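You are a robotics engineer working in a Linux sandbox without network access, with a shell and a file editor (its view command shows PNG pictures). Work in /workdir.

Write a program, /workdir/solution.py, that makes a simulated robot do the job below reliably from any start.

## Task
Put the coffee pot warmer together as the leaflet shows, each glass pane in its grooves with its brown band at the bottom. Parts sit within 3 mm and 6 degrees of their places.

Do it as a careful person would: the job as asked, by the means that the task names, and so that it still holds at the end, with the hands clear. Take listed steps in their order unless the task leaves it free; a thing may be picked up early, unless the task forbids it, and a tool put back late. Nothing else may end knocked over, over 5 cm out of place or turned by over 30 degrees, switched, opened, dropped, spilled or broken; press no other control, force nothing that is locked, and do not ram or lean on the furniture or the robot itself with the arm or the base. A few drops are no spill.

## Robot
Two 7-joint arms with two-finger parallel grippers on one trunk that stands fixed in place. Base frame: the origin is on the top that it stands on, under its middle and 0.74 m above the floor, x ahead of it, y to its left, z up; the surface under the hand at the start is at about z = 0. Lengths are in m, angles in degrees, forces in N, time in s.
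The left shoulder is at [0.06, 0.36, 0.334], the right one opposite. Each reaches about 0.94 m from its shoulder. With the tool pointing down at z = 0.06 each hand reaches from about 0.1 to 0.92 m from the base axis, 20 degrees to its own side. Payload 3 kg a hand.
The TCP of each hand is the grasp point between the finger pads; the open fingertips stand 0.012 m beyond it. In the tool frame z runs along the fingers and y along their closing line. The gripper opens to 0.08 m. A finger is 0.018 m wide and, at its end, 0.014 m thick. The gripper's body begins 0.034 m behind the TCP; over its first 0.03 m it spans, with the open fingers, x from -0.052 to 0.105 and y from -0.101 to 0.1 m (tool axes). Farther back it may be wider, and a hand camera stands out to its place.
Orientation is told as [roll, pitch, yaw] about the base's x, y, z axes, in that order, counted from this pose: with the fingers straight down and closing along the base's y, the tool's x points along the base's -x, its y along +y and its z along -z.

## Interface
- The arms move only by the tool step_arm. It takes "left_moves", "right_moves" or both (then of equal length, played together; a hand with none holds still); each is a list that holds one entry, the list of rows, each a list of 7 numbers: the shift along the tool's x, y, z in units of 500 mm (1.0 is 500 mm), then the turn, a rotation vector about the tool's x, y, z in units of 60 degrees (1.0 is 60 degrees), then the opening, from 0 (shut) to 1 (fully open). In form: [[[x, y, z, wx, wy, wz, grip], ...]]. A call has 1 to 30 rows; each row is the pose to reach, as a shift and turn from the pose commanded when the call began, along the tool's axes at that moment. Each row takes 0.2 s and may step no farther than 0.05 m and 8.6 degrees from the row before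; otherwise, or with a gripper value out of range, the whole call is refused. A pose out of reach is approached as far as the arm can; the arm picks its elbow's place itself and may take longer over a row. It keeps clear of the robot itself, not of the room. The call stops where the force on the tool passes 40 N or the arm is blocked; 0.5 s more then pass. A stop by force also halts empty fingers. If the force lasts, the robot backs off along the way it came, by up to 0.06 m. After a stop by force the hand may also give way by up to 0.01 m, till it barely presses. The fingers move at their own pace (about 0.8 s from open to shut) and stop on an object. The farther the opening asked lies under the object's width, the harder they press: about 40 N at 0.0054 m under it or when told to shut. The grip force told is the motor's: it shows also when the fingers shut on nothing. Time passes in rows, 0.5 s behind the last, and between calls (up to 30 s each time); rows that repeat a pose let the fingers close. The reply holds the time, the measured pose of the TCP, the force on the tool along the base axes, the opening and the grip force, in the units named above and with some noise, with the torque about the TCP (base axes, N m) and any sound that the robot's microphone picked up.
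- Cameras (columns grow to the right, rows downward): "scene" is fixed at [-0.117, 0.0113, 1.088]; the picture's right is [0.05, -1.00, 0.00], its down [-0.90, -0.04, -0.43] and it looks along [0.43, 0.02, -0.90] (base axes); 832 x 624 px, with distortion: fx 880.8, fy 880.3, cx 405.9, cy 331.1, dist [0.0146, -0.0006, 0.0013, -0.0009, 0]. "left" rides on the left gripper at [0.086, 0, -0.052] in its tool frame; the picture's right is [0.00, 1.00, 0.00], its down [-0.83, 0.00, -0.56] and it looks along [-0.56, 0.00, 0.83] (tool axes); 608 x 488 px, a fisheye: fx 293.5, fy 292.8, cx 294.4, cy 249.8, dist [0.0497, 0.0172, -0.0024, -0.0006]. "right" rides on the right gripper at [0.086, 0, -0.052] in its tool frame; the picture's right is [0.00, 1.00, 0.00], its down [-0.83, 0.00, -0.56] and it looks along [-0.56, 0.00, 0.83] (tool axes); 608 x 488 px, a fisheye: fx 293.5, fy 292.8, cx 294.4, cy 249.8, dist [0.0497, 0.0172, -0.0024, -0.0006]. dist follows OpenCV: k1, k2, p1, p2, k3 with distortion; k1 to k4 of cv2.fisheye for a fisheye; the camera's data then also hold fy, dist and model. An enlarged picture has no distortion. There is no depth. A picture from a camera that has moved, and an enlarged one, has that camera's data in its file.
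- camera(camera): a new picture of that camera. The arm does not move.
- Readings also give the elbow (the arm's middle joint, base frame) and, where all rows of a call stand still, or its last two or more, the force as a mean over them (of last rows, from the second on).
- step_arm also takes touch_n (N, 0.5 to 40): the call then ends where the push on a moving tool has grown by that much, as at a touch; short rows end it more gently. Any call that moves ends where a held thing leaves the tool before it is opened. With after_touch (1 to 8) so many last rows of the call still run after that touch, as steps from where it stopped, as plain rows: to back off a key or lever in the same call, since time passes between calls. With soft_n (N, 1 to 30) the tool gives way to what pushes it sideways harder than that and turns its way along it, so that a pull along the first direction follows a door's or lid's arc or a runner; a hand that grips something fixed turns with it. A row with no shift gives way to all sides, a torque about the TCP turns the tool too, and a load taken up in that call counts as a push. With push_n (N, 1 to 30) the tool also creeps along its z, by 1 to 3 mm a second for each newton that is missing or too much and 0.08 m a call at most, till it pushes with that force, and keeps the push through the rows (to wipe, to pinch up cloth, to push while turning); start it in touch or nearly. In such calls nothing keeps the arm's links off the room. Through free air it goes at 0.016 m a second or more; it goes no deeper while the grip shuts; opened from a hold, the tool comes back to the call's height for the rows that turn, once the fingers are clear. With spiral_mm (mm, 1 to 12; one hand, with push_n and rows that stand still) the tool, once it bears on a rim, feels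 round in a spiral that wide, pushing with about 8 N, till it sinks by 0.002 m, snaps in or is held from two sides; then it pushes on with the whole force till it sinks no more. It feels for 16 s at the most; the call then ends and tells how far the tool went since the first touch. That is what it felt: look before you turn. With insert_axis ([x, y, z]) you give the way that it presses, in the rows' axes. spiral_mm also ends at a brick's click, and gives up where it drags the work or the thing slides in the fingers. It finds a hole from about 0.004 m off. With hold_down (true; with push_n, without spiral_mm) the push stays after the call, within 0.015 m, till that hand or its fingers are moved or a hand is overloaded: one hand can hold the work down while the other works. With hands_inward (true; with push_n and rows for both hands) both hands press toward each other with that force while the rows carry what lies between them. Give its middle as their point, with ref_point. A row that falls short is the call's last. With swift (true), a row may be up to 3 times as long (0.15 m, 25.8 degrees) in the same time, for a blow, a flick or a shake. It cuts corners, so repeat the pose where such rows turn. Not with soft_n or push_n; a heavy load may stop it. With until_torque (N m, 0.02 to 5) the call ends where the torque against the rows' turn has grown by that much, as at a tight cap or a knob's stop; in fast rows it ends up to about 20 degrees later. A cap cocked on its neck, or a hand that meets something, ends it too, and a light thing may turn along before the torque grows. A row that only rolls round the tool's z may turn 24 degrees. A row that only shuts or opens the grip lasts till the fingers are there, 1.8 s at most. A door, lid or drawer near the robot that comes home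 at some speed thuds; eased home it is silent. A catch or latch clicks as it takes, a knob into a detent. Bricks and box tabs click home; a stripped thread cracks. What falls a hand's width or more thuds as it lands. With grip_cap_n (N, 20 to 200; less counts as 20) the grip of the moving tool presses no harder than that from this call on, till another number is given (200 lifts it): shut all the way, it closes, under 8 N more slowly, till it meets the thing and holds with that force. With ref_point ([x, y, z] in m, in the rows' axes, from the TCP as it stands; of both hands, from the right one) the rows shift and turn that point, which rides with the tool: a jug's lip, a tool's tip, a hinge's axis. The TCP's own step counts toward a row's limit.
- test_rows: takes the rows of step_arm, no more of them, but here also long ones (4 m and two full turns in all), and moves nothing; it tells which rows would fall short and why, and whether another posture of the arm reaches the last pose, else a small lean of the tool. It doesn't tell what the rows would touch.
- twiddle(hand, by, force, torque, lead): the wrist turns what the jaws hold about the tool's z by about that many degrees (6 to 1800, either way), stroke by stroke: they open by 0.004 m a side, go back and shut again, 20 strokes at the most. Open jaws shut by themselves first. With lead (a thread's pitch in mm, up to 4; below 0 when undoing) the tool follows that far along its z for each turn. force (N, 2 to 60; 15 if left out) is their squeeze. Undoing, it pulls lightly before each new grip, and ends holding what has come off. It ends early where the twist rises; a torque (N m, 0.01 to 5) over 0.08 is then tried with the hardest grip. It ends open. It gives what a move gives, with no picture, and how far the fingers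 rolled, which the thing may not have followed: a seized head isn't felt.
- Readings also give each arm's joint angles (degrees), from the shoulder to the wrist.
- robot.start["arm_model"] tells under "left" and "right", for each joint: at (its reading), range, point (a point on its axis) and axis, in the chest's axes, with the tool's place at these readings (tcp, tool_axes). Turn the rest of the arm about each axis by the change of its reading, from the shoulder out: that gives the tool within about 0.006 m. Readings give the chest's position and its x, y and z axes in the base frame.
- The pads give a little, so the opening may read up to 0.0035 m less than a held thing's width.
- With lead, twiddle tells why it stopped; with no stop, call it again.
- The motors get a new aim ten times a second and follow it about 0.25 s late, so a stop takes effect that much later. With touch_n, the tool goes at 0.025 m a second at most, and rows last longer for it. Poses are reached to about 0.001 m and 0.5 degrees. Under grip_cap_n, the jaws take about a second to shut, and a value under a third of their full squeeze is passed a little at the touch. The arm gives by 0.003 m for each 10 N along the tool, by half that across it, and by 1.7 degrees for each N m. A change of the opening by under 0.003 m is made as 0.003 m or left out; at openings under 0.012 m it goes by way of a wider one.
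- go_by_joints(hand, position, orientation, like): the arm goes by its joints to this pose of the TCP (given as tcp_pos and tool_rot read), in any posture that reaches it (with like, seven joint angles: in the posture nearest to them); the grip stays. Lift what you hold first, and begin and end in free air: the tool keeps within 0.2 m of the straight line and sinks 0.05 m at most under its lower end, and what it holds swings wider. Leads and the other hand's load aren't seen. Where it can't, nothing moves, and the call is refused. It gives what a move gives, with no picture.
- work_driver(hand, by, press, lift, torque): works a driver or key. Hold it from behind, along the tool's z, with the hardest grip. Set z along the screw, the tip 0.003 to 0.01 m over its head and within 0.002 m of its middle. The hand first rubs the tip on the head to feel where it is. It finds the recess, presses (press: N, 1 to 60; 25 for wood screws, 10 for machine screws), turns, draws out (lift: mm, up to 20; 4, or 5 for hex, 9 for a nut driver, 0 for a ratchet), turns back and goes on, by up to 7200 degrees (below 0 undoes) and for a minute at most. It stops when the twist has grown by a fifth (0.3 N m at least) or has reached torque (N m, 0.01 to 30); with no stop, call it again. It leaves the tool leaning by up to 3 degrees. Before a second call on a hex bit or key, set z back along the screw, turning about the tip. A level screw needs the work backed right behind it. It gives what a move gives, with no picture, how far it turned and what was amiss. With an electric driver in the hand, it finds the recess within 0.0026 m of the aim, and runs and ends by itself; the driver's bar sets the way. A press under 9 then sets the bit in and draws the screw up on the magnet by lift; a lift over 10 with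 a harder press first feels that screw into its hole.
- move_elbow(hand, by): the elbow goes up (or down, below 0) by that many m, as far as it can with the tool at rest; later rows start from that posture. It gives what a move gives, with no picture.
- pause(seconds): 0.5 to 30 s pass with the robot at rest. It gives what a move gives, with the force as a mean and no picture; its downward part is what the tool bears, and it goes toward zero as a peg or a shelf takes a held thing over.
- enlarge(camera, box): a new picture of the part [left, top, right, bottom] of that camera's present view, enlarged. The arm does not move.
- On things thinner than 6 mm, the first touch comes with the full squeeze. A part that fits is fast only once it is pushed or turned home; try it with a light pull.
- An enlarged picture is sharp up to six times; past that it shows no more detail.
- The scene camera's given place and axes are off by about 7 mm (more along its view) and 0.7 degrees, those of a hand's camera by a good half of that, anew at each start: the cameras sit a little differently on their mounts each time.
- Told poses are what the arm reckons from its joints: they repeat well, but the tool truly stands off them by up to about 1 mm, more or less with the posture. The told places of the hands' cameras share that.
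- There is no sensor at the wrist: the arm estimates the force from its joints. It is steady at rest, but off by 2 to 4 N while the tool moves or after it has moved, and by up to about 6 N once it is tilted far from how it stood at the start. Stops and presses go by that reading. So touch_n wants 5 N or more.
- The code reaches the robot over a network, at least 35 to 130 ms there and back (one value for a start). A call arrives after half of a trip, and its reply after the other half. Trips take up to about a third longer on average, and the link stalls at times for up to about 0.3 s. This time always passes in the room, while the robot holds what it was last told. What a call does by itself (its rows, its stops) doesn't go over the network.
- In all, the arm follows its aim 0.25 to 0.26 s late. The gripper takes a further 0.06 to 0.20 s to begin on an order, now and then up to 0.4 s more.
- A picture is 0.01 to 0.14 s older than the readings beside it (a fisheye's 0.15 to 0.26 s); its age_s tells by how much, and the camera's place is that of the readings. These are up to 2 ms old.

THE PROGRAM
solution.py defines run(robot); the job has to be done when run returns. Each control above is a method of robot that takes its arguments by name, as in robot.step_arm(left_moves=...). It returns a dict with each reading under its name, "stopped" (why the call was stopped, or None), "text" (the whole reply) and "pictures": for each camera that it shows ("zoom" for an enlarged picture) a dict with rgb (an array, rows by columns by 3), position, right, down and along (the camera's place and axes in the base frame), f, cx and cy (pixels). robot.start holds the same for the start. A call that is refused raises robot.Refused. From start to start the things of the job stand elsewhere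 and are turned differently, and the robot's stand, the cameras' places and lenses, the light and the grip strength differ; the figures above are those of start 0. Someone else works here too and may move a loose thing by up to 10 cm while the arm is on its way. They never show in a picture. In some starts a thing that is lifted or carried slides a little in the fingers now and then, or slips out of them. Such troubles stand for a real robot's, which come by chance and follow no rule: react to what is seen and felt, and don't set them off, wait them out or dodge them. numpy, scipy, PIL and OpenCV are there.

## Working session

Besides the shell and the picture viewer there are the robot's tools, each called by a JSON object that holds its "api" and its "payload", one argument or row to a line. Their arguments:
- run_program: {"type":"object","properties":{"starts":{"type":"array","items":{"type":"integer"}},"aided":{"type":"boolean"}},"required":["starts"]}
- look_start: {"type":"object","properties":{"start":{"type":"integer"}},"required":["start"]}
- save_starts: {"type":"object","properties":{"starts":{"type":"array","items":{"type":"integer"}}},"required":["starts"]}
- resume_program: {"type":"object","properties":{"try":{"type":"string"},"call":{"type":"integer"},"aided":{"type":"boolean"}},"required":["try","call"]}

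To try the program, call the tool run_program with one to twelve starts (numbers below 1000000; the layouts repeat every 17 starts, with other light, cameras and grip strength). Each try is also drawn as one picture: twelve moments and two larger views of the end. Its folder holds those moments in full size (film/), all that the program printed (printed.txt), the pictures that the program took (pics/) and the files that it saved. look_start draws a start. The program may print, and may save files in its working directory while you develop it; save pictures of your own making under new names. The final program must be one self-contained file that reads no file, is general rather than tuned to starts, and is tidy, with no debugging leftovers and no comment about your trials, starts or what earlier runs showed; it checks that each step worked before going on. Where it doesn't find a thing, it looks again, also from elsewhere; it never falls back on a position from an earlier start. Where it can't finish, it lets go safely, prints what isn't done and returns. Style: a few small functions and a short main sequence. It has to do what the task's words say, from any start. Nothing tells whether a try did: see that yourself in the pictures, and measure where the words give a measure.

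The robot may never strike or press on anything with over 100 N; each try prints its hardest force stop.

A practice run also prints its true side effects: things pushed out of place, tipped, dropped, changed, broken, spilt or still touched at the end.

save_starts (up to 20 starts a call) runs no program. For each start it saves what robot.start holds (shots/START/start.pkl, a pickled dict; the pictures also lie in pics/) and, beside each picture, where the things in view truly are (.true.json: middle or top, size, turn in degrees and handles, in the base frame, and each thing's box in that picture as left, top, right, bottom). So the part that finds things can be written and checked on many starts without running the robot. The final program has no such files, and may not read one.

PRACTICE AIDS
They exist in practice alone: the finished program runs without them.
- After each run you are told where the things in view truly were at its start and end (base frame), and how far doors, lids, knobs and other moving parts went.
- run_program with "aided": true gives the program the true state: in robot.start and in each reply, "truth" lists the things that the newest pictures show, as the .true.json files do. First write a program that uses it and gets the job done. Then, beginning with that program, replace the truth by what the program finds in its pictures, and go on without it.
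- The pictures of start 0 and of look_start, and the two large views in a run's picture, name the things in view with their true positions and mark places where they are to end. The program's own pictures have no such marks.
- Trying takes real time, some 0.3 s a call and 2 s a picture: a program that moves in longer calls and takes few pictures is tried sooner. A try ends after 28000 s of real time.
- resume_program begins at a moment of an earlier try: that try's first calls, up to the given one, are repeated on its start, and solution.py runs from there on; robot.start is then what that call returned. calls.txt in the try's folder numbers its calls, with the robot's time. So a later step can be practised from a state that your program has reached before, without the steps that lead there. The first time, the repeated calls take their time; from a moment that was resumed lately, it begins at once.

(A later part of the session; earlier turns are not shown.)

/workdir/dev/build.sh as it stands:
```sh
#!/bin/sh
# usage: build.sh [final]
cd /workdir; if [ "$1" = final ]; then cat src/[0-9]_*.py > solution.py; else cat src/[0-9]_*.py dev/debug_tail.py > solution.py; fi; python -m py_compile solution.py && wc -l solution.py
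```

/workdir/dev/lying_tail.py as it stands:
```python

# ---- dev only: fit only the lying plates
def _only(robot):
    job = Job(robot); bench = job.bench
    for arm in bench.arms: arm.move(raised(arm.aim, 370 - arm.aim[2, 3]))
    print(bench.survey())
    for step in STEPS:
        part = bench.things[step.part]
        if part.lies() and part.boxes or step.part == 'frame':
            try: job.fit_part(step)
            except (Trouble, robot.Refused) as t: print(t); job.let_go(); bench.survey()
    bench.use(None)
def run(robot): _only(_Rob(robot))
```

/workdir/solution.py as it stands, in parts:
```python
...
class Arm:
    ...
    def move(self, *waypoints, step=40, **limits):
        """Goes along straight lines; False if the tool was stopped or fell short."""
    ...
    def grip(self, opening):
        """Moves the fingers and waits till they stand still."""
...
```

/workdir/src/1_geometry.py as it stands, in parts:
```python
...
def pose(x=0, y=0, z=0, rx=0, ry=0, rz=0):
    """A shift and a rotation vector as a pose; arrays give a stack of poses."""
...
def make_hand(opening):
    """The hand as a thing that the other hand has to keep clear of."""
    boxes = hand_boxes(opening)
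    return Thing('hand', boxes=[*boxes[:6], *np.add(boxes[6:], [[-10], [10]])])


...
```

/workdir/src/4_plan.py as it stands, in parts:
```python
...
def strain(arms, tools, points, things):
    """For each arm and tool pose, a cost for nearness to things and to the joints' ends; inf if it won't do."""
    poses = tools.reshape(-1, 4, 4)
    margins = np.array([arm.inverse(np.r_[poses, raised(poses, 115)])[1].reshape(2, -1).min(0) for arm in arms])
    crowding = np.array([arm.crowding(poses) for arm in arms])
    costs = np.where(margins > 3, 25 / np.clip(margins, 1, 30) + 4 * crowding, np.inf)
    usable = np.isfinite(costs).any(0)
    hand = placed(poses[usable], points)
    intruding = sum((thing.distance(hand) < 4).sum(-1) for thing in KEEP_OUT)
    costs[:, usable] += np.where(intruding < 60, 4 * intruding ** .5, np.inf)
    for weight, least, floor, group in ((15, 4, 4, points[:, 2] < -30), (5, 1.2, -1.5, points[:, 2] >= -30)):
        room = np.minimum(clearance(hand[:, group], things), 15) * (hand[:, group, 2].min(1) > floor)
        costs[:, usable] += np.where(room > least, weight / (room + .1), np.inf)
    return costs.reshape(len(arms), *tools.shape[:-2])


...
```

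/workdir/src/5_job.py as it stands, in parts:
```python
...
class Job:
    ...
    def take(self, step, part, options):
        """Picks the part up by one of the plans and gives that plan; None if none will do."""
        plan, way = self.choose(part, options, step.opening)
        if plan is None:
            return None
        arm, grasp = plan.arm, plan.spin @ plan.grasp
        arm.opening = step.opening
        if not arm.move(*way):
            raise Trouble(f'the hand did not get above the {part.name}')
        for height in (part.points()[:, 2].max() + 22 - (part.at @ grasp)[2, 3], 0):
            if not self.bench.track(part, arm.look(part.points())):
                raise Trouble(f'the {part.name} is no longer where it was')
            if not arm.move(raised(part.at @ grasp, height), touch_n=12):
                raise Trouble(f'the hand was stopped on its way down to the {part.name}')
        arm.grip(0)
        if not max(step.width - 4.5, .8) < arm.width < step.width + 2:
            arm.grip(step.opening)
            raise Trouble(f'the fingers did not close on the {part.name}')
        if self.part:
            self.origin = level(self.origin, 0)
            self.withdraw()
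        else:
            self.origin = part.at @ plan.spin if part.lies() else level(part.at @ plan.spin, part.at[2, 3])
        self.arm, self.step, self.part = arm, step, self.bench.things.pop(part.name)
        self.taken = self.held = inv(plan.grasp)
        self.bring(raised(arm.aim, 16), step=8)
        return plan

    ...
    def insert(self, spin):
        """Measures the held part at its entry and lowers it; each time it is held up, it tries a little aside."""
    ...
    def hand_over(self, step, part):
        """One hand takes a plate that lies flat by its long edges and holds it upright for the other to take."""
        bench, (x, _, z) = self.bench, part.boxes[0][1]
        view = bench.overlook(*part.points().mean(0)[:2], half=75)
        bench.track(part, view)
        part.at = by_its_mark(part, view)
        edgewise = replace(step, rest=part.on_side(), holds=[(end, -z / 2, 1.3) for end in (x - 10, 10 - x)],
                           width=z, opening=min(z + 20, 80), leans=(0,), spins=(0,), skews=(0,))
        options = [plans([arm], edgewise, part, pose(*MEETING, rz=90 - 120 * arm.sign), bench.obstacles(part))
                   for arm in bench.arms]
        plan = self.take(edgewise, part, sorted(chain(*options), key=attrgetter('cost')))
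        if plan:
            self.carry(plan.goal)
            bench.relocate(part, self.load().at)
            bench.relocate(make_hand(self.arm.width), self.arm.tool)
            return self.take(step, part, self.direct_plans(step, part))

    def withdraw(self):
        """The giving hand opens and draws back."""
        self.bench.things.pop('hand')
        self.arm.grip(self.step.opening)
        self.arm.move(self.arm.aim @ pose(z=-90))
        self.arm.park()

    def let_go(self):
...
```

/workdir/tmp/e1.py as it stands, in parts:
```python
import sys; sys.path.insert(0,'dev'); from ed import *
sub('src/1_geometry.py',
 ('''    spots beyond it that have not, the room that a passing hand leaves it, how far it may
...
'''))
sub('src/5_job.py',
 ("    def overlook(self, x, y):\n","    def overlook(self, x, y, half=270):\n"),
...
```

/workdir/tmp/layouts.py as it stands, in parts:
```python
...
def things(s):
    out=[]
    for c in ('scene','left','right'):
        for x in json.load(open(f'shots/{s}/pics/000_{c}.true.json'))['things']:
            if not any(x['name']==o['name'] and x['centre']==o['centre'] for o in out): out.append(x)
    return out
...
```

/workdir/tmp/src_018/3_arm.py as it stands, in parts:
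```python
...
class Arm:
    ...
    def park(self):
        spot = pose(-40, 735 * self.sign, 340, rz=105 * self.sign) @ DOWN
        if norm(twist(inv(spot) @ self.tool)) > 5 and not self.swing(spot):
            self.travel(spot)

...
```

```bash
cd /workdir && grep -v "move True\|settle base\|search\|elbow\|frame" runs/024_start84/log.txt | cut -c1-200 | head -70
```

```text
[582s c42] mount right [-2.05  0.2  -8.52 -0.43 -0.01 -0.08]
[615s c59] mount left [-0.64 -2.96 -4.51 -0.05  0.02  0.01]
[662s c67]   v13 settle long pane 1 0.80 d[-0.32 -1.18 -0.28  0.   -0.12 -0.01] err[ 0.4 -0.2 -1.3] tilt90
[669s c71]   v14 settle long pane 1 0.86 d[-0.66  0.75 -1.51 -0.    0.03 -0.08] err[-1.2 -0.7 -0.5] tilt90
[675s c74]   v15 settle long pane 1 0.87 d[ 0.49  0.4   0.   -0.01  0.05 -0.04] err[-1.1 -0.2 -0.1] tilt90
[679s c77] grip right 0 -> 67.3 F29.0 at[ 483.3 -530.6   12.8]
[680s c78] TOOK long pane 1 ('right', np.float64(12.9), np.float64(0.0), array([-50.9 ,  11.3 ,  33.95,   0.  , 127.28, 127.28]))
[682s c79] STOP step_arm stopped in row 4 (right hand): the held thing left the tool; the commanded pose is now the measured one | []
[682s c79]     move False z140.5 off[ 0.38 -0.18 -0.27] goal[  27.37 -530.86 -123.84] F[0.4, -1.4, 0.2] w3.0 q[ -9.9   5.1 -10.  144.9   3.5  31.9  68.4]
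[682s c79] TROUBLE the long pane 1 slipped out of the fingers
[717s c95] grip right 80 -> 80.0 F0.1 at[353.7 129.4 349.4]
[764s c110]   v20 settle short pane 2 0.66 d[ 0.51 -0.86 -0.28  0.    0.07 -0.  ] err[ 0.6  0.6 -1. ] tilt90
[784s c118]   v21 settle short pane 2 0.65 d[-0.21  0.64  0.4  -0.1   0.06 -0.34] err[ 1.   0.8 -0.3] tilt90
[788s c121]   v22 settle short pane 2 0.70 d[-0.34  0.43  0.07  0.04  0.09  0.05] err[1.2 0.7 0.1] tilt90
[792s c124] grip left 0 -> 67.0 F29.3 at[ 289.6 -345.4   13.5]
[793s c125] TOOK short pane 2 ('left', np.float64(7.1), np.float64(0.0), array([ 30.9 ,  11.3 ,  33.95, -90.  ,  -0.  ,   0.  ]))
[815s c132]   v23 settle short pane 2 0.62 d[-1.86 -3.97 -0.02 -0.94 -0.05  4.28] err[-0.8 -0.3  0.1] tilt1
[819s c135]   v24 settle short pane 2 0.56 d[-0.16 -0.29 -0.52 -0.23  0.    0.15] err[-1.  -0.4 -0.4] tilt1
[823s c138] grip right 0 -> 3.5 F29.3 at[382.6   9.7 300.3]
[825s c140] grip left 80 -> 80.0 F0.1 at[442.3  -5.9 264.1]
[834s c145] TOOK short pane 2 ('right', np.float64(16.4), np.float64(0.0), array([-26.22,   0.  ,  70.62, -37.42,   0.  , 176.07]))
[838s c148]   v25 find_in_fingers short pane 2 0.79 d[-0.56  0.09 -0.07  0.02  0.    0.07] err[-1.5  0.1 -0.3] tilt0
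[842s c152]   v26 find_in_fingers short pane 2 0.72 d[-0.13 -0.51 -0.66  0.05 -0.02  0.5 ] err[ 1.  -0.7  1.4] tilt4
[846s c155] NOTE retry short pane 2
[850s c158]   v27 find_in_fingers short pane 2 0.67 d[-0.16 -0.37 -0.59 -0.03 -0.01  0.62] err[ 0.3 -0.8  1.3] tilt4
[853s c160] STOP step_arm stopped in row 1 (right hand): the force on the tool changed by as much as was asked; the commanded pose now lies on the row's line, as far along as the tool got | []
[853s c160]     move False z162.9 off[-0.64  0.26  0.  ] goal[-0.64  0.26  2.39] F[1.2, 1.3, 0.4] w3.5 q[  4.  -18.   56.4 164.7 -23.1  14.7 -97.3]
[854s c162]   v28 find_in_fingers short pane 2 0.66 d[-1.16 -0.06 -1.29 -0.    0.02  0.1 ] err[2.2 0.  3.9] tilt8
[856s c164] NOTE retry short pane 2
[860s c167]   v29 find_in_fingers short pane 2 0.53 d[-0.77 -0.08 -1.05  0.36  0.01  0.16] err[ 2.7 -1.3  4. ] tilt8
[865s c171]   v30 find_in_fingers short pane 2 0.59 d[-0.58 -0.29 -0.78  0.03  0.    0.22] err[ 2.7 -0.5  4.4] tilt8
[866s c172]     move False z157.7 off[0.86 2.18 4.61] goal[0.86 2.18 4.61] F[3.4, -0.6, 22.3] w3.5 q[  4.1 -16.7  55.2 163.9 -26.8  15.4 -95.3]
[867s c173] NOTE retry short pane 2
[871s c176]   v31 find_in_fingers short pane 2 0.61 d[-1.17 -0.35 -2.22 -0.01 -0.05  0.54] err[ 3.6 -0.5  4.1] tilt11
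[875s c180]   v32 find_in_fingers short pane 2 0.48 d[ 1.29 -0.59  0.66 -0.06 -0.04  1.02] err[ 8.  -0.4  8.9] tilt14
[875s c180] NOTE hold short pane 2 v32 [2.46 2.87 0.01] err[ 8.  -0.4  8.9] tilt14
[879s c183] NOTE retry short pane 2
[883s c186]   v33 find_in_fingers short pane 2 0.52 d[-1.56 -0.13 -2.82 -0.03 -0.02  0.04] err[ 5.1 -0.7  5.1] tilt14
[883s c186] NOTE hold short pane 2 v33 [-2.85 -3.47  0.02] err[ 5.1 -0.7  5.1] tilt14
[887s c190]   v34 find_in_fingers short pane 2 0.46 d[ 1.17  0.24  0.41 -0.01 -0.06 -0.07] err[ 7.4 -0.3  8.4] tilt14
[887s c190] NOTE hold short pane 2 v34 [ 2.73  3.23 -0.03] err[ 7.4 -0.3  8.4] tilt14
[891s c193] NOTE retry short pane 2
[895s c196]   v35 find_in_fingers short pane 2 0.56 d[-1.33 -0.6  -2.59 -0.16 -0.06  0.6 ] err[ 5.  -1.6  5.2] tilt13
[895s c196] NOTE hold short pane 2 v35 [-2.5 -3.  -0. ] err[ 5.  -1.6  5.2] tilt13
[899s c200]   v36 find_in_fingers short pane 2 0.49 d[ 1.29  0.34  0.68  0.02 -0.05 -0.37] err[ 8.1 -0.1  8.8] tilt13
[899s c200] NOTE hold short pane 2 v36 [2.63 3.26 0.01] err[ 8.1 -0.1  8.8] tilt13
[901s c202] NOTE retry short pane 2
[905s c205]   v37 find_in_fingers short pane 2 0.56 d[-1.44 -0.7  -2.34 -0.17 -0.02  0.54] err[ 4.9 -0.7  5.5] tilt13
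[905s c205] NOTE hold short pane 2 v37 [-2.72 -3.02  0.03] err[ 4.9 -0.7  5.5] tilt13
[909s c209]   v38 find_in_fingers short pane 2 0.52 d[ 1.34  0.11  0.42 -0.   -0.06 -0.42] err[ 7.2 -0.7  8.7] tilt14
[909s c209] NOTE hold short pane 2 v38 [ 2.79  2.77 -0.04] err[ 7.2 -0.7  8.7] tilt14
[913s c212] NOTE retry short pane 2
[917s c215]   v39 find_in_fingers short pane 2 0.54 d[-1.56 -0.77 -3.01 -0.15  0.04  0.61] err[ 5.3 -1.1  4.6] tilt13
[917s c215] NOTE hold short pane 2 v39 [-2.89 -3.43  0.1 ] err[ 5.3 -1.1  4.6] tilt13
[921s c219]   v40 find_in_fingers short pane 2 0.49 d[ 1.39  0.04  0.49 -0.07 -0.04 -0.02] err[ 7.9 -0.1  8.3] tilt13
[921s c219] NOTE hold short pane 2 v40 [ 2.95  3.5  -0.08] err[ 7.9 -0.1  8.3] tilt13
[924s c221] NOTE retry short pane 2
[928s c224]   v41 find_in_fingers short pane 2 0.57 d[-1.29 -0.57 -3.02 -0.11 -0.03  0.57] err[ 5.2 -1.2  4.4] tilt13
[928s c224] NOTE hold short pane 2 v41 [-2.68 -3.5   0.01] err[ 5.2 -1.2  4.4] tilt13
[932s c228]   v42 find_in_fingers short pane 2 0.49 d[ 1.27  0.07  0.53 -0.01 -0.06 -0.25] err[ 7.6 -0.4  7.9] tilt13
[932s c228] NOTE hold short pane 2 v42 [ 2.57  3.55 -0.02] err[ 7.6 -0.4  7.9] tilt13
[935s c231] NOTE retry short pane 2
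[939s c234]   v43 find_in_fingers short pane 2 0.57 d[-1.39 -0.59 -2.94 -0.21 -0.    0.6 ] err[ 4.9 -0.5  4.8] tilt13
[939s c234] NOTE hold short pane 2 v43 [-2.66 -3.47  0.05] err[ 4.9 -0.5  4.8] tilt13
[943s c238]   v44 find_in_fingers short pane 2 0.50 d[ 1.52  0.11  0.15  0.02 -0.06 -0.33] err[ 7.3 -0.3  8.6] tilt14
[943s c238] NOTE hold short pane 2 v44 [ 2.91  3.1  -0.06] err[ 7.3 -0.3  8.6] tilt14
[947s c240]     move False z152.5 off[0.95 2.33 4.66] goal[0.95 2.33 4.66] F[0.8, 1.2, 13.6] w3.5 q[  4.1 -15.8  54.7 164.3 -32.5  14.1 -90.5]
[947s c241] TROUBLE the short pane 2 does not go into its place
[956s c245]   v45 find_in_fingers short pane 2 0.56 d[-1.06  0.12 -0.5  -0.32  0.06 -0.5 ] err[-4.5  2.8  7. ] tilt13
[956s c245] NOTE hold short pane 2 v45 [-2.58 -0.65  0.12] err[-4.5  2.8  7. ] tilt13
```

```bash
cd /workdir && export OMP_NUM_THREADS=1 && grep -H "slipped out\|held thing left" runs/0{06,07,08,09,10,11,12,13,14,15,16,17,18,19}_*/log.txt 2>/dev/null | grep TROUBLE | cut -c1-120; grep -B1 "TROUBLE.*slipped" runs/01[3-8]_*/log.txt | grep "move False" | cut -c1-130; echo; grep -h "TOOK.*pane" runs/01[5-8]_*/log.txt | sed 's/.*array(\[//; s/\]).*//' | awk -F, '{printf "%d %d\n", ($1<0?-$1:$1)+.5, $3+.5}' | sort | uniq -c; python dev/show.py 24 25 26 28 32
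```

```text
runs/013_start2/log.txt:[132s c59] TROUBLE the cup slipped out of the fingers
runs/013_start7/log.txt:[277s c158] TROUBLE the chimney slipped out of the fingers
runs/015_start36/log.txt:[154s c79] TROUBLE the cup slipped out of the fingers
runs/016_start52/log.txt:[438s c255] TROUBLE the short pane 1 slipped out of the fingers
runs/017_start66/log.txt:[260s c110] TROUBLE the cup slipped out of the fingers
runs/017_start71/log.txt:[263s c130] TROUBLE the cup slipped out of the fingers
runs/018_start81/log.txt:[568s c314] TROUBLE the frame slipped out of the fingers
runs/018_start81/log.txt:[802s c422] TROUBLE the short bar slipped out of the fingers
runs/018_start87/log.txt:[567s c324] TROUBLE the long bar slipped out of the fingers
runs/018_start88/log.txt:[613s c370] TROUBLE the frame slipped out of the fingers
runs/013_start2/log.txt-[132s c59]     move False z133.3 off[0.8  0.18 0.22] goal[ -5.35 209.62  -1.8 ] F[0.0, 0.6, 1.8] w0.0 q[ 2
runs/013_start7/log.txt-[277s c158]     move False z160.4 off[-0.79  0.1  -0.62] goal[ 61.26 315.9    0.15] F[0.3, -1.6, -1.6] w0.
runs/015_start36/log.txt-[154s c79]     move False z99.7 off[ 0.23 -0.2  -0.2 ] goal[-16.69 280.67 -43.8 ] F[1.1, 0.1, 0.3] w0.0 q
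runs/016_start52/log.txt-[438s c255]     move False z188.9 off[0.5  0.33 0.18] goal[-11.26  91.17   0.16] F[-0.3, -0.8, -0.2] w0.0
runs/017_start66/log.txt-[260s c110]     move False z43.9 off[ 0.19 -0.24 -0.01] goal[204.69 269.71 -99.22] F[-0.4, 1.2, 0.5] w0.0
runs/017_start71/log.txt-[263s c130]     move False z149.4 off[ 0.01 -0.83 -0.79] goal[-75.91 -24.54   2.67] F[-1.0, 0.0, -0.2] w1
runs/018_start81/log.txt-[568s c314]     move False z142.3 off[ 0.43 -0.12  0.01] goal[  61.66 -303.61    0.15] F[0.7, -0.1, -0.9]
runs/018_start81/log.txt-[802s c422]     move False z149.9 off[-0.58 -0.07 -0.07] goal[ 121.62 -205.61    0.13] F[0.3, -1.9, -0.2]
runs/018_start87/log.txt-[567s c324]     move False z32.7 off[ 0.29 -0.44  0.03] goal[ 0.29 -0.44 -0.17] F[1.0, 1.2, 0.5] w0.0 q[ 
runs/018_start88/log.txt-[613s c370]     move False z130.1 off[-0.27  0.84  0.04] goal[  0.9    1.64 108.29] F[0.8, -0.4, 0.0] w0.

      5 0 0
    127 0 63
      1 27 66
      1 27 71
```

View /workdir/tmp/show.png

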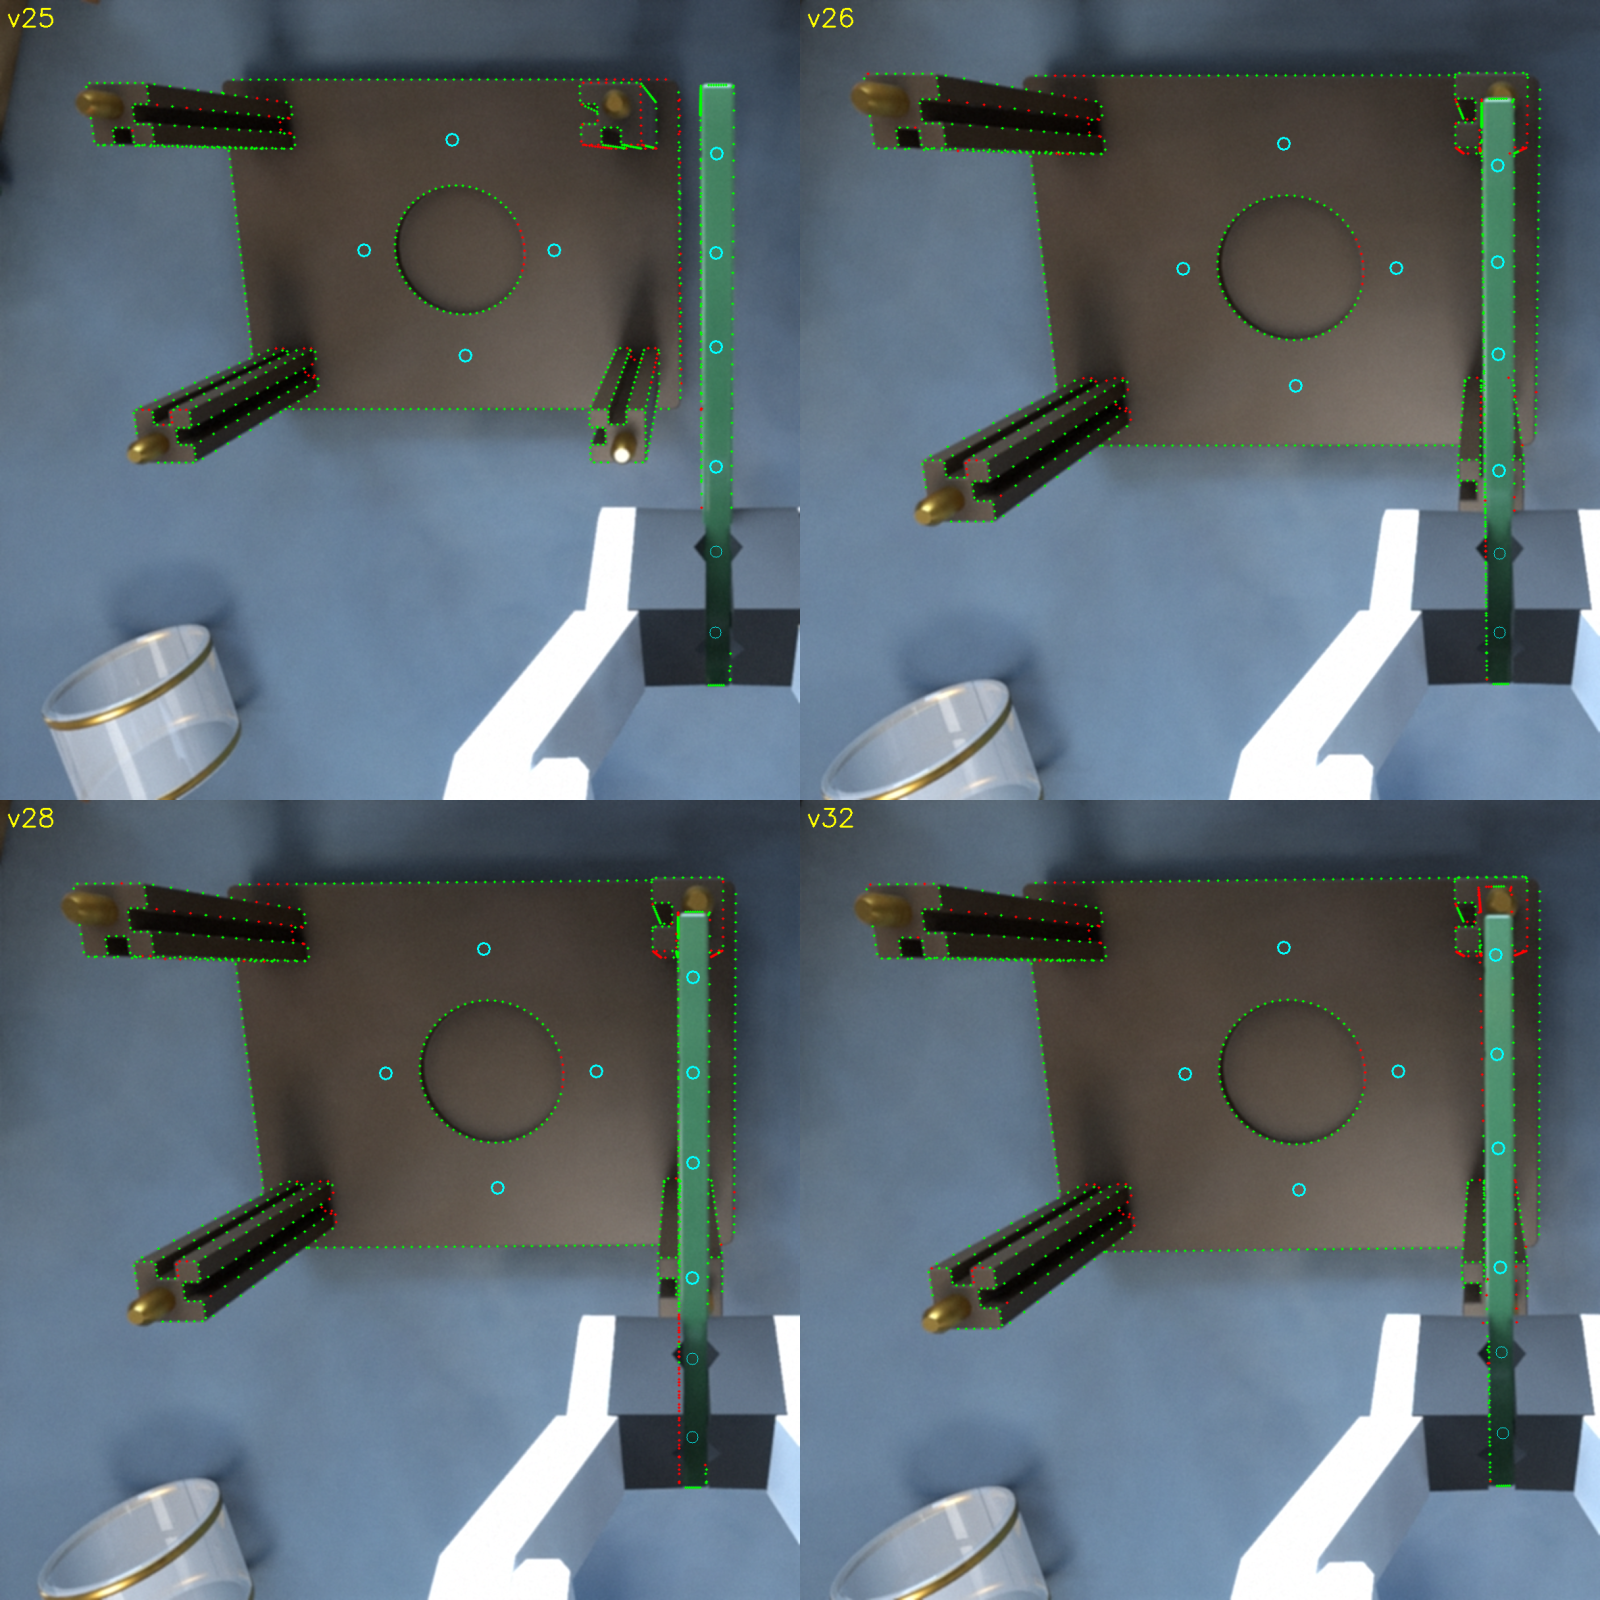

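```bash
cd /workdir && export OMP_NUM_THREADS=1 && python - <<'EOF'
import sys; sys.path.insert(0,'dev'); from ed import *
sub('src/5_job.py',("(end, -z / 2, 1.3)","(end, -z / 2, .3)"),
("- (part.at @ grasp)[2, 3], 0):","- (part.at @ grasp)[2, 3], 2):"),
("        arm.grip(0)\n        if not max(","        arm.move(part.at @ grasp, step=.8)\n        arm.grip(0)\n        if not max("))
sub('src/1_geometry.py',("[[-10], [10]]","[[-4], [4]]"))
sub('src/4_plan.py',("(5, 1.2, -1.5, points","(5, 1.2, -3, points"))
EOF
dev/build.sh && cat dev/lying_tail.py >> solution.py
```

```text
1327 solution.py
```

{"api": "resume_program", "payload": {
  "try": "019_start84",
  "call": 219,
  "aided": true
}}

```text
start 84: the program ran to its end; ended at 1115 s after 317 calls; force stops 2, the hardest at 51 N; side effects: none; picture: runs/025_start84/film.png
truly, at the start (base frame, m): brass candle cup middle [0.43, 0.337, 0.006], turned 99.0 degrees; white tealight middle [0.469, 0.01, 0.008], turned 100.0 degrees; short glass chimney middle [0.175, 0.117, 0.023], turned -173.0 degrees; short green glass pane middle [0.313, 0.244, 0.04], turned -110.0 degrees; short green glass pane middle [0.35, 0.23, 0.04], turned -110.0 degrees; long orange glass pane middle [0.388, 0.216, 0.04], turned -110.0 degrees; long orange glass pane middle [0.425, 0.202, 0.04], turned -110.0 degrees; bronze crown frame middle [0.415, -0.168, 0.008], turned 14.0 degrees; long brass grate bar middle [0.14, 0.002, 0.009], turned -48.0 degrees; short brass grate bar middle [0.108, -0.148, 0.009], turned -12.0 degrees; leaflet middle [0.643, 0.029, 0.133], turned -90.0 degrees; bronze warmer base middle [0.315, 0.02, 0.047], turned -90.0 degrees; beech pane stand middle [0.369, 0.223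, 0.01], turned -110.0 degrees; beech bar stand middle [0.275, -0.17, 0.007], turned -90.0 degrees
truly, at the end (base frame, m): brass candle cup middle [0.43, 0.337, 0.006], turned 99.0 degrees; short green glass pane middle [0.35, 0.23, 0.04], turned -110.0 degrees; long orange glass pane middle [0.425, 0.202, 0.04], turned -110.0 degrees; short brass grate bar middle [0.309, 0.474, 0.003], turned 12.0 degrees
[]
the short bar cannot be reached
```

{"api": "resume_program", "payload": {
  "try": "019_start79",
  "call": 154,
  "aided": true
}}

```text
start 79: the program ran to its end; ended at 805 s after 240 calls; force stops 1, the hardest at 46 N; side effects: none; picture: runs/026_start79/film.png
truly, at the start (base frame, m): brass candle cup middle [0.316, 0.235, 0.006], turned 86.0 degrees; white tealight middle [0.423, -0.002, 0.008], turned 62.0 degrees; short glass chimney middle [0.219, 0.112, 0.023], turned -11.0 degrees; short green glass pane middle [0.342, 0.149, 0.04], turned -114.0 degrees; short green glass pane middle [0.379, 0.132, 0.04], turned -114.0 degrees; long orange glass pane middle [0.415, 0.116, 0.04], turned -114.0 degrees; long orange glass pane middle [0.452, 0.099, 0.04], turned -114.0 degrees; bronze crown frame middle [0.428, -0.259, 0.008], turned -94.0 degrees; long brass grate bar middle [0.145, -0.132, 0.009], turned -100.0 degrees; short brass grate bar middle [0.212, -0.218, 0.009], turned -101.0 degrees; leaflet middle [0.632, -0.135, 0.133], turned -93.0 degrees; bronze warmer base middle [0.315, -0.08, 0.047], turned -90.0 degrees; beech pane stand middle [0.397, 0.124, 0.01], turned -114.0 degrees; beech bar stand middle [0.275, -0.27, 0.007], turned -90.0 degrees
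truly, at the end (base frame, m): brass candle cup middle [0.316, 0.235, 0.006], turned 86.0 degrees; white tealight middle [0.423, -0.002, 0.008], turned 62.0 degrees; short glass chimney middle [0.475, 0.285, 0.027], turned -140.0 degrees; short green glass pane middle [0.342, 0.149, 0.04], turned -114.0 degrees; short green glass pane middle [0.315, -0.016, 0.048], turned 180.0 degrees; long orange glass pane middle [0.36, -0.08, 0.048], turned 90.0 degrees; long orange glass pane middle [0.452, 0.099, 0.04], turned -114.0 degrees; bronze crown frame middle [0.315, -0.081, 0.092], turned -90.0 degrees; long brass grate bar middle [0.301, 0.48, 0.003], turned -95.0 degrees; short brass grate bar middle [0.212, -0.218, 0.009], turned -101.0 degrees
[]
the long bar cannot be reached
```

```bash
cd /workdir && for r in runs/025_* runs/026_*; do echo $r; grep -v "move True\|settle base\|search\|elbow\|frame\|mount\|grip .* [1-9][0-9.]* ->" $r/log.txt | cut -c1-170 | head -40; done
```

```text
runs/025_start84
[666s c67]   v13 settle long pane 1 0.82 d[ 0.47 -0.6  -0.15 -0.   -0.21 -0.02] err[ 0.6  0.1 -0.7] tilt90
[672s c71]   v14 settle long pane 1 0.84 d[-1.03 -0.04 -1.46  0.01  0.07 -0.09] err[-1.  -0.8 -0.7] tilt90
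[679s c74]   v15 settle long pane 1 0.85 d[ 0.67  0.56 -0.16 -0.02  0.04 -0.03] err[-1.1 -0.1 -0.2] tilt90
[684s c78] grip right 0 -> 67.3 F29.1 at[ 483.3 -530.7   12.6]
[685s c79] TOOK long pane 1 ('right', np.float64(12.9), np.float64(0.0), array([-50.9 ,  10.3 ,  33.95,   0.  , 127.28, 127.28]))
[704s c85]   v16 settle long pane 1 0.83 d[-0.9   0.17  0.17 -0.58  0.01  0.31] err[ 0.5 -0.3 -0.4] tilt0
[707s c88]   v17 settle long pane 1 0.87 d[-0.06  0.28  0.09  0.48 -0.    0.06] err[ 0.5 -0.3 -0.3] tilt0
[712s c92] grip left 0 -> 3.5 F28.8 at[390.1 -12.1 297.4]
[718s c96] STOP step_arm stopped in row 11 (left hand): the force on the tool passed its limit at 51 N (the readings are from after the stop) (hand on the other arm); the
[718s c96]     move False z292.1 off[0. 0. 0.] goal[21.36  9.72 -7.9 ] F[1.0, -3.1, 1.4] w80.0 q[-22.9  12.   29.7 133.6  68.7  97.1 -50.4]
[723s c99]     move False z319.3 off[0. 0. 0.] goal[-12.6  -12.71   5.63] F[0.0, -0.1, -0.9] w3.5 q[  -0.7  -14.    50.   131.3    9.8   55.3 -114. ]
[723s c99] TOOK long pane 1 ('left', np.float64(7.6), np.float64(0.0), array([25.,  0., 68.,  0., -0.,  0.]))
[727s c102]   v18 find_in_fingers long pane 1 0.81 d[ 0.19  0.5   0.36 -0.12  0.09  0.19] err[ 0.5 -0.3  0.2] tilt0
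[731s c106]   v19 find_in_fingers long pane 1 0.80 d[ 0.23  0.57  0.54 -0.28  0.08  0.11] err[ 0.8  0.2 -0.1] tilt0
[749s c119]   v20 settle long pane 1 0.83 d[-0.55  0.46  0.36  0.64  0.08 -0.07] err[ 0.8 -0.3  0. ] tilt0
[749s c119] FITTED long pane 1 [-0.55  0.46  0.    0.    0.   -0.07]
[768s c127]   v21 settle short pane 2 0.67 d[ 0.72 -0.99  0.25  0.    0.05  0.  ] err[ 0.5  0.5 -1.2] tilt90
[790s c135]   v22 settle short pane 2 0.63 d[-0.12  0.56  0.72 -0.06  0.24 -0.33] err[ 0.9  1.1 -0.6] tilt90
[794s c138]   v23 settle short pane 2 0.74 d[-0.34  0.64 -0.13 -0.05 -0.17  0.09] err[1.2 0.7 0.1] tilt90
[799s c142] grip left 0 -> 67.0 F29.2 at[ 289.6 -345.9   12.8]
[800s c143] TOOK short pane 2 ('left', np.float64(7.1), np.float64(0.0), array([ 30.9 ,  10.3 ,  33.95, -90.  ,  -0.  ,   0.  ]))
[822s c150]   v24 settle short pane 2 0.70 d[-1.56 -3.05 -0.28 -0.03  0.    2.4 ] err[-1.2 -0.4 -0.3] tilt0
[826s c153]   v25 settle short pane 2 0.66 d[ 0.09  0.62 -0.14  0.43  0.01  0.02] err[-0.9 -0.2 -0.4] tilt0
[831s c157] grip right 0 -> 3.5 F28.9 at[395.6   3.8 301.3]
[842s c164] TOOK short pane 2 ('right', np.float64(15.4), np.float64(180.0), array([13.72,  0.  , 70.99,  0.  , 35.  ,  0.  ]))
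[846s c167]   v26 find_in_fingers short pane 2 0.70 d[ 1.29  0.21  0.15 -0.02 -0.11  0.23] err[-1.4 -0.5 -0.2] tilt0
[850s c171]   v27 find_in_fingers short pane 2 0.71 d[ 1.15  0.24  0.2  -0.09 -0.09  0.17] err[-1.3 -0.6  0.2] tilt0
[868s c184]   v28 settle short pane 2 0.58 d[-1.33 -0.26  0.34  0.01  0.1  -0.11] err[ 0.4 -0.9  0.6] tilt0
[868s c184] FITTED short pane 2 [-1.33 -0.26  0.    0.    0.   -0.11]
[904s c199] grip left 0 -> 19.0 F28.5 at[ 447.8 -206.2   17. ]
[939s c226]   v34 settle long bar 0.91 d[ 0.24 -0.44  0.4   0.    0.13  0.01] err[ 0.7  0.9 -0.9] tilt90
[946s c230]   v35 settle long bar 0.73 d[-1.31  1.4   0.65 -0.12  0.05 -0.1 ] err[ 1.2 -0.5  0.5] tilt90
[953s c233]   v36 settle long bar 0.73 d[-0.09 -0.33 -0.22 -0.    0.05 -0.11] err[ 1.  -0.6  0.2] tilt90
[958s c237] grip left 0 -> 17.3 F29.2 at[487.6 536.2  12.6]
[958s c238] TOOK long bar ('left', np.float64(4.3), np.float64(0.0), array([ 57.3,   9.8,   8.9, -90. ,  -0. ,   0. ]))
[977s c244]   v37 settle long bar 0.76 d[ 0.13 -1.22 -0.62  0.01  0.04  0.35] err[-1.2  0.1  0. ] tilt1
[981s c247]   v38 settle long bar 0.70 d[-0.35  0.06  0.14  0.07 -0.02  0.02] err[-1.4 -0.6  0.2] tilt1
[986s c251] grip right 0 -> 4.7 F29.2 at[388.1  11.7 282.3]
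[992s c255] STOP step_arm stopped in row 12 (left hand): the force on the tool passed its limit at 50 N (the readings are from after the stop) (hand on the other arm); th
[992s c255]     move False z296.9 off[0. 0. 0.] goal[19.96 -8.97 -3.1 ] F[1.3, -0.8, 10.0] w38.2 q[-13.5  10.7  19.8 133.7  70.1  99.7 -52.6]
runs/026_start79
[496s c64]   v13 settle long pane 2 0.85 d[-1.1  -1.38  0.57  0.01  0.15  0.  ] err[-0.1  1.2 -1.6] tilt90
[503s c68]   v14 settle long pane 2 0.78 d[ 0.07  0.52  0.3  -0.01  0.   -0.12] err[ 0.2  1.2 -1.1] tilt90
[510s c71]   v15 settle long pane 2 0.90 d[-0.19  0.68 -0.19 -0.02  0.03  0.05] err[-0.   1.1 -0.4] tilt90
[515s c75] grip left 0 -> 67.2 F28.0 at[493.3 529.4  12.5]
[516s c76] TOOK long pane 2 ('left', np.float64(4.3), np.float64(0.0), array([ 50.9 ,  10.3 ,  33.95, -90.  ,  -0.  ,   0.  ]))
[535s c82]   v16 settle long pane 2 0.85 d[-0.81 -0.21 -0.79  0.16 -0.05 -0.  ] err[-0.  -0.  -0.6] tilt1
[538s c85]   v17 settle long pane 2 0.87 d[-0.16  0.14 -0.11  0.19 -0.17 -0.05] err[-0.2  0.1 -0.7] tilt1
[543s c89] grip right 0 -> 3.5 F28.3 at[386.6  11.8 295.9]
[550s c93] STOP step_arm stopped in row 11 (left hand): the force on the tool passed its limit at 46 N (the readings are from after the stop) (hand on the other arm); the
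[550s c93]     move False z292.3 off[ 1.33  2.54 -0.84] goal[19.89 -9.93 -8.5 ] F[-0.5, -3.9, -0.6] w80.0 q[ -3.1  10.9   9.3 133.3  70.6 100.9 -52.6]
[555s c96]     move False z318.5 off[0. 0. 0.] goal[-11.87  11.47   6.36] F[1.3, 1.0, -0.7] w3.5 q[  -1.   -15.1   50.3  132.2   11.2   54.8 -114.7]
[555s c96] TOOK long pane 2 ('right', np.float64(7.5), np.float64(180.0), array([25.,  0., 68.,  0., -0.,  0.]))
[559s c99]   v18 find_in_fingers long pane 2 0.75 d[-0.34 -0.7   0.53 -0.06  0.13  0.15] err[-0.1 -0.6 -0.7] tilt0
[564s c103]   v19 find_in_fingers long pane 2 0.82 d[-0.25 -0.68  0.66 -0.45  0.06  0.06] err[ 0.6 -0.5 -0.2] tilt0
[581s c115]   v20 settle long pane 2 0.75 d[ 0.39 -0.3  -0.26  0.21 -0.09  0.05] err[ 0.4 -0.2 -0.4] tilt0
[581s c115] FITTED long pane 2 [ 0.39 -0.3   0.    0.    0.    0.05]
[591s c122]   v21 settle short pane 1 0.71 d[-0.15 -1.27 -0.1   0.02  0.21 -0.  ] err[ 0.7 -0.4 -1.5] tilt90
[596s c126]   v22 settle short pane 1 0.74 d[ 0.15  0.25 -0.86 -0.05 -0.12  0.01] err[-0.1 -0.7 -1.2] tilt90
[602s c129]   v23 settle short pane 1 0.77 d[0.51 0.86 0.4  0.03 0.03 0.02] err[-0.  -0.1 -0.3] tilt90
[608s c133] grip right 0 -> 67.0 F28.3 at[ 349.2 -503.    12.4]
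[608s c134] TOOK short pane 1 ('right', np.float64(14.9), np.float64(0.0), array([-30.9 ,  10.3 ,  33.95,   0.  , 127.28, 127.28]))
[628s c140]   v24 settle short pane 1 0.80 d[ 0.81  0.81 -0.24  0.38  0.01  0.28] err[-0.1  0.6  0.1] tilt0
[632s c143]   v25 settle short pane 1 0.80 d[-0.1  -0.4  -0.24  0.15 -0.   -0.  ] err[-0.3  1.1 -0.1] tilt0
[637s c147] grip left 0 -> 3.5 F28.0 at[398.1  -7.  301.3]
[644s c151]     move False z300.0 off[ 8.25  1.8  -1.4 ] goal[ 8.25  1.8  -1.4 ] F[31.5, 20.1, -11.3] w78.7 q[-15.2   9.2  20.9 135.4  69.1 100.7 -52.9]
[649s c154] TOOK short pane 1 ('left', np.float64(14.6), np.float64(180.0), array([-13.72,   0.  ,  70.99, -54.13,   0.  , 171.67]))
[653s c157]   v26 find_in_fingers short pane 1 0.85 d[-0.57  1.14 -0.51  0.36 -0.02  0.4 ] err[-0.4  0.9 -0.3] tilt0
[657s c161]   v27 find_in_fingers short pane 1 0.83 d[-0.43  1.67 -0.32  0.36 -0.02  0.33] err[-0.6  1.6 -0. ] tilt1
[676s c174]   v28 settle short pane 1 0.64 d[-0.2  -0.23 -1.4  -0.96 -0.19 -0.3 ] err[ 0.3  1.  -1.2] tilt0
[676s c174] FITTED short pane 1 [-0.2  -0.23  0.    0.    0.   -0.3 ]
[692s c185] grip left 0 -> 18.9 F27.5 at[ 382.8 -255.5   14.8]
[729s c212]   v34 settle long bar 0.89 d[ 0.58 -1.16  1.25 -0.02 -0.14 -0.02] err[-0.3  1.8 -1.7] tilt90
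[729s c212] TOOK long bar None
[729s c212] NOTE aside long bar False
[729s c212] TROUBLE the long bar cannot be reached
```

```bash
cd /workdir && export OMP_NUM_THREADS=1 && python - <<'EOF'
import sys; sys.path.insert(0,'dev'); from ed import *
sub('src/5_job.py',('''        """The giving hand opens and draws back."""
        self.bench.things.pop('hand')
        self.arm.grip(self.step.opening)
        self.arm.move(self.arm.aim @ pose(z=-90))
        self.arm.park()
''','''        """The giving hand opens and draws back to its own side."""
        arm, back = self.arm, self.arm.aim @ pose(z=-90)
        self.bench.things.pop('hand')
        arm.grip(self.step.opening)
        arm.move(back, pose(y=220 * arm.sign) @ back)
        arm.park()
'''))
EOF
rm -rf tmp/src_026; cp -r src tmp/src_026; dev/build.sh
```

```text
1328 solution.py
```

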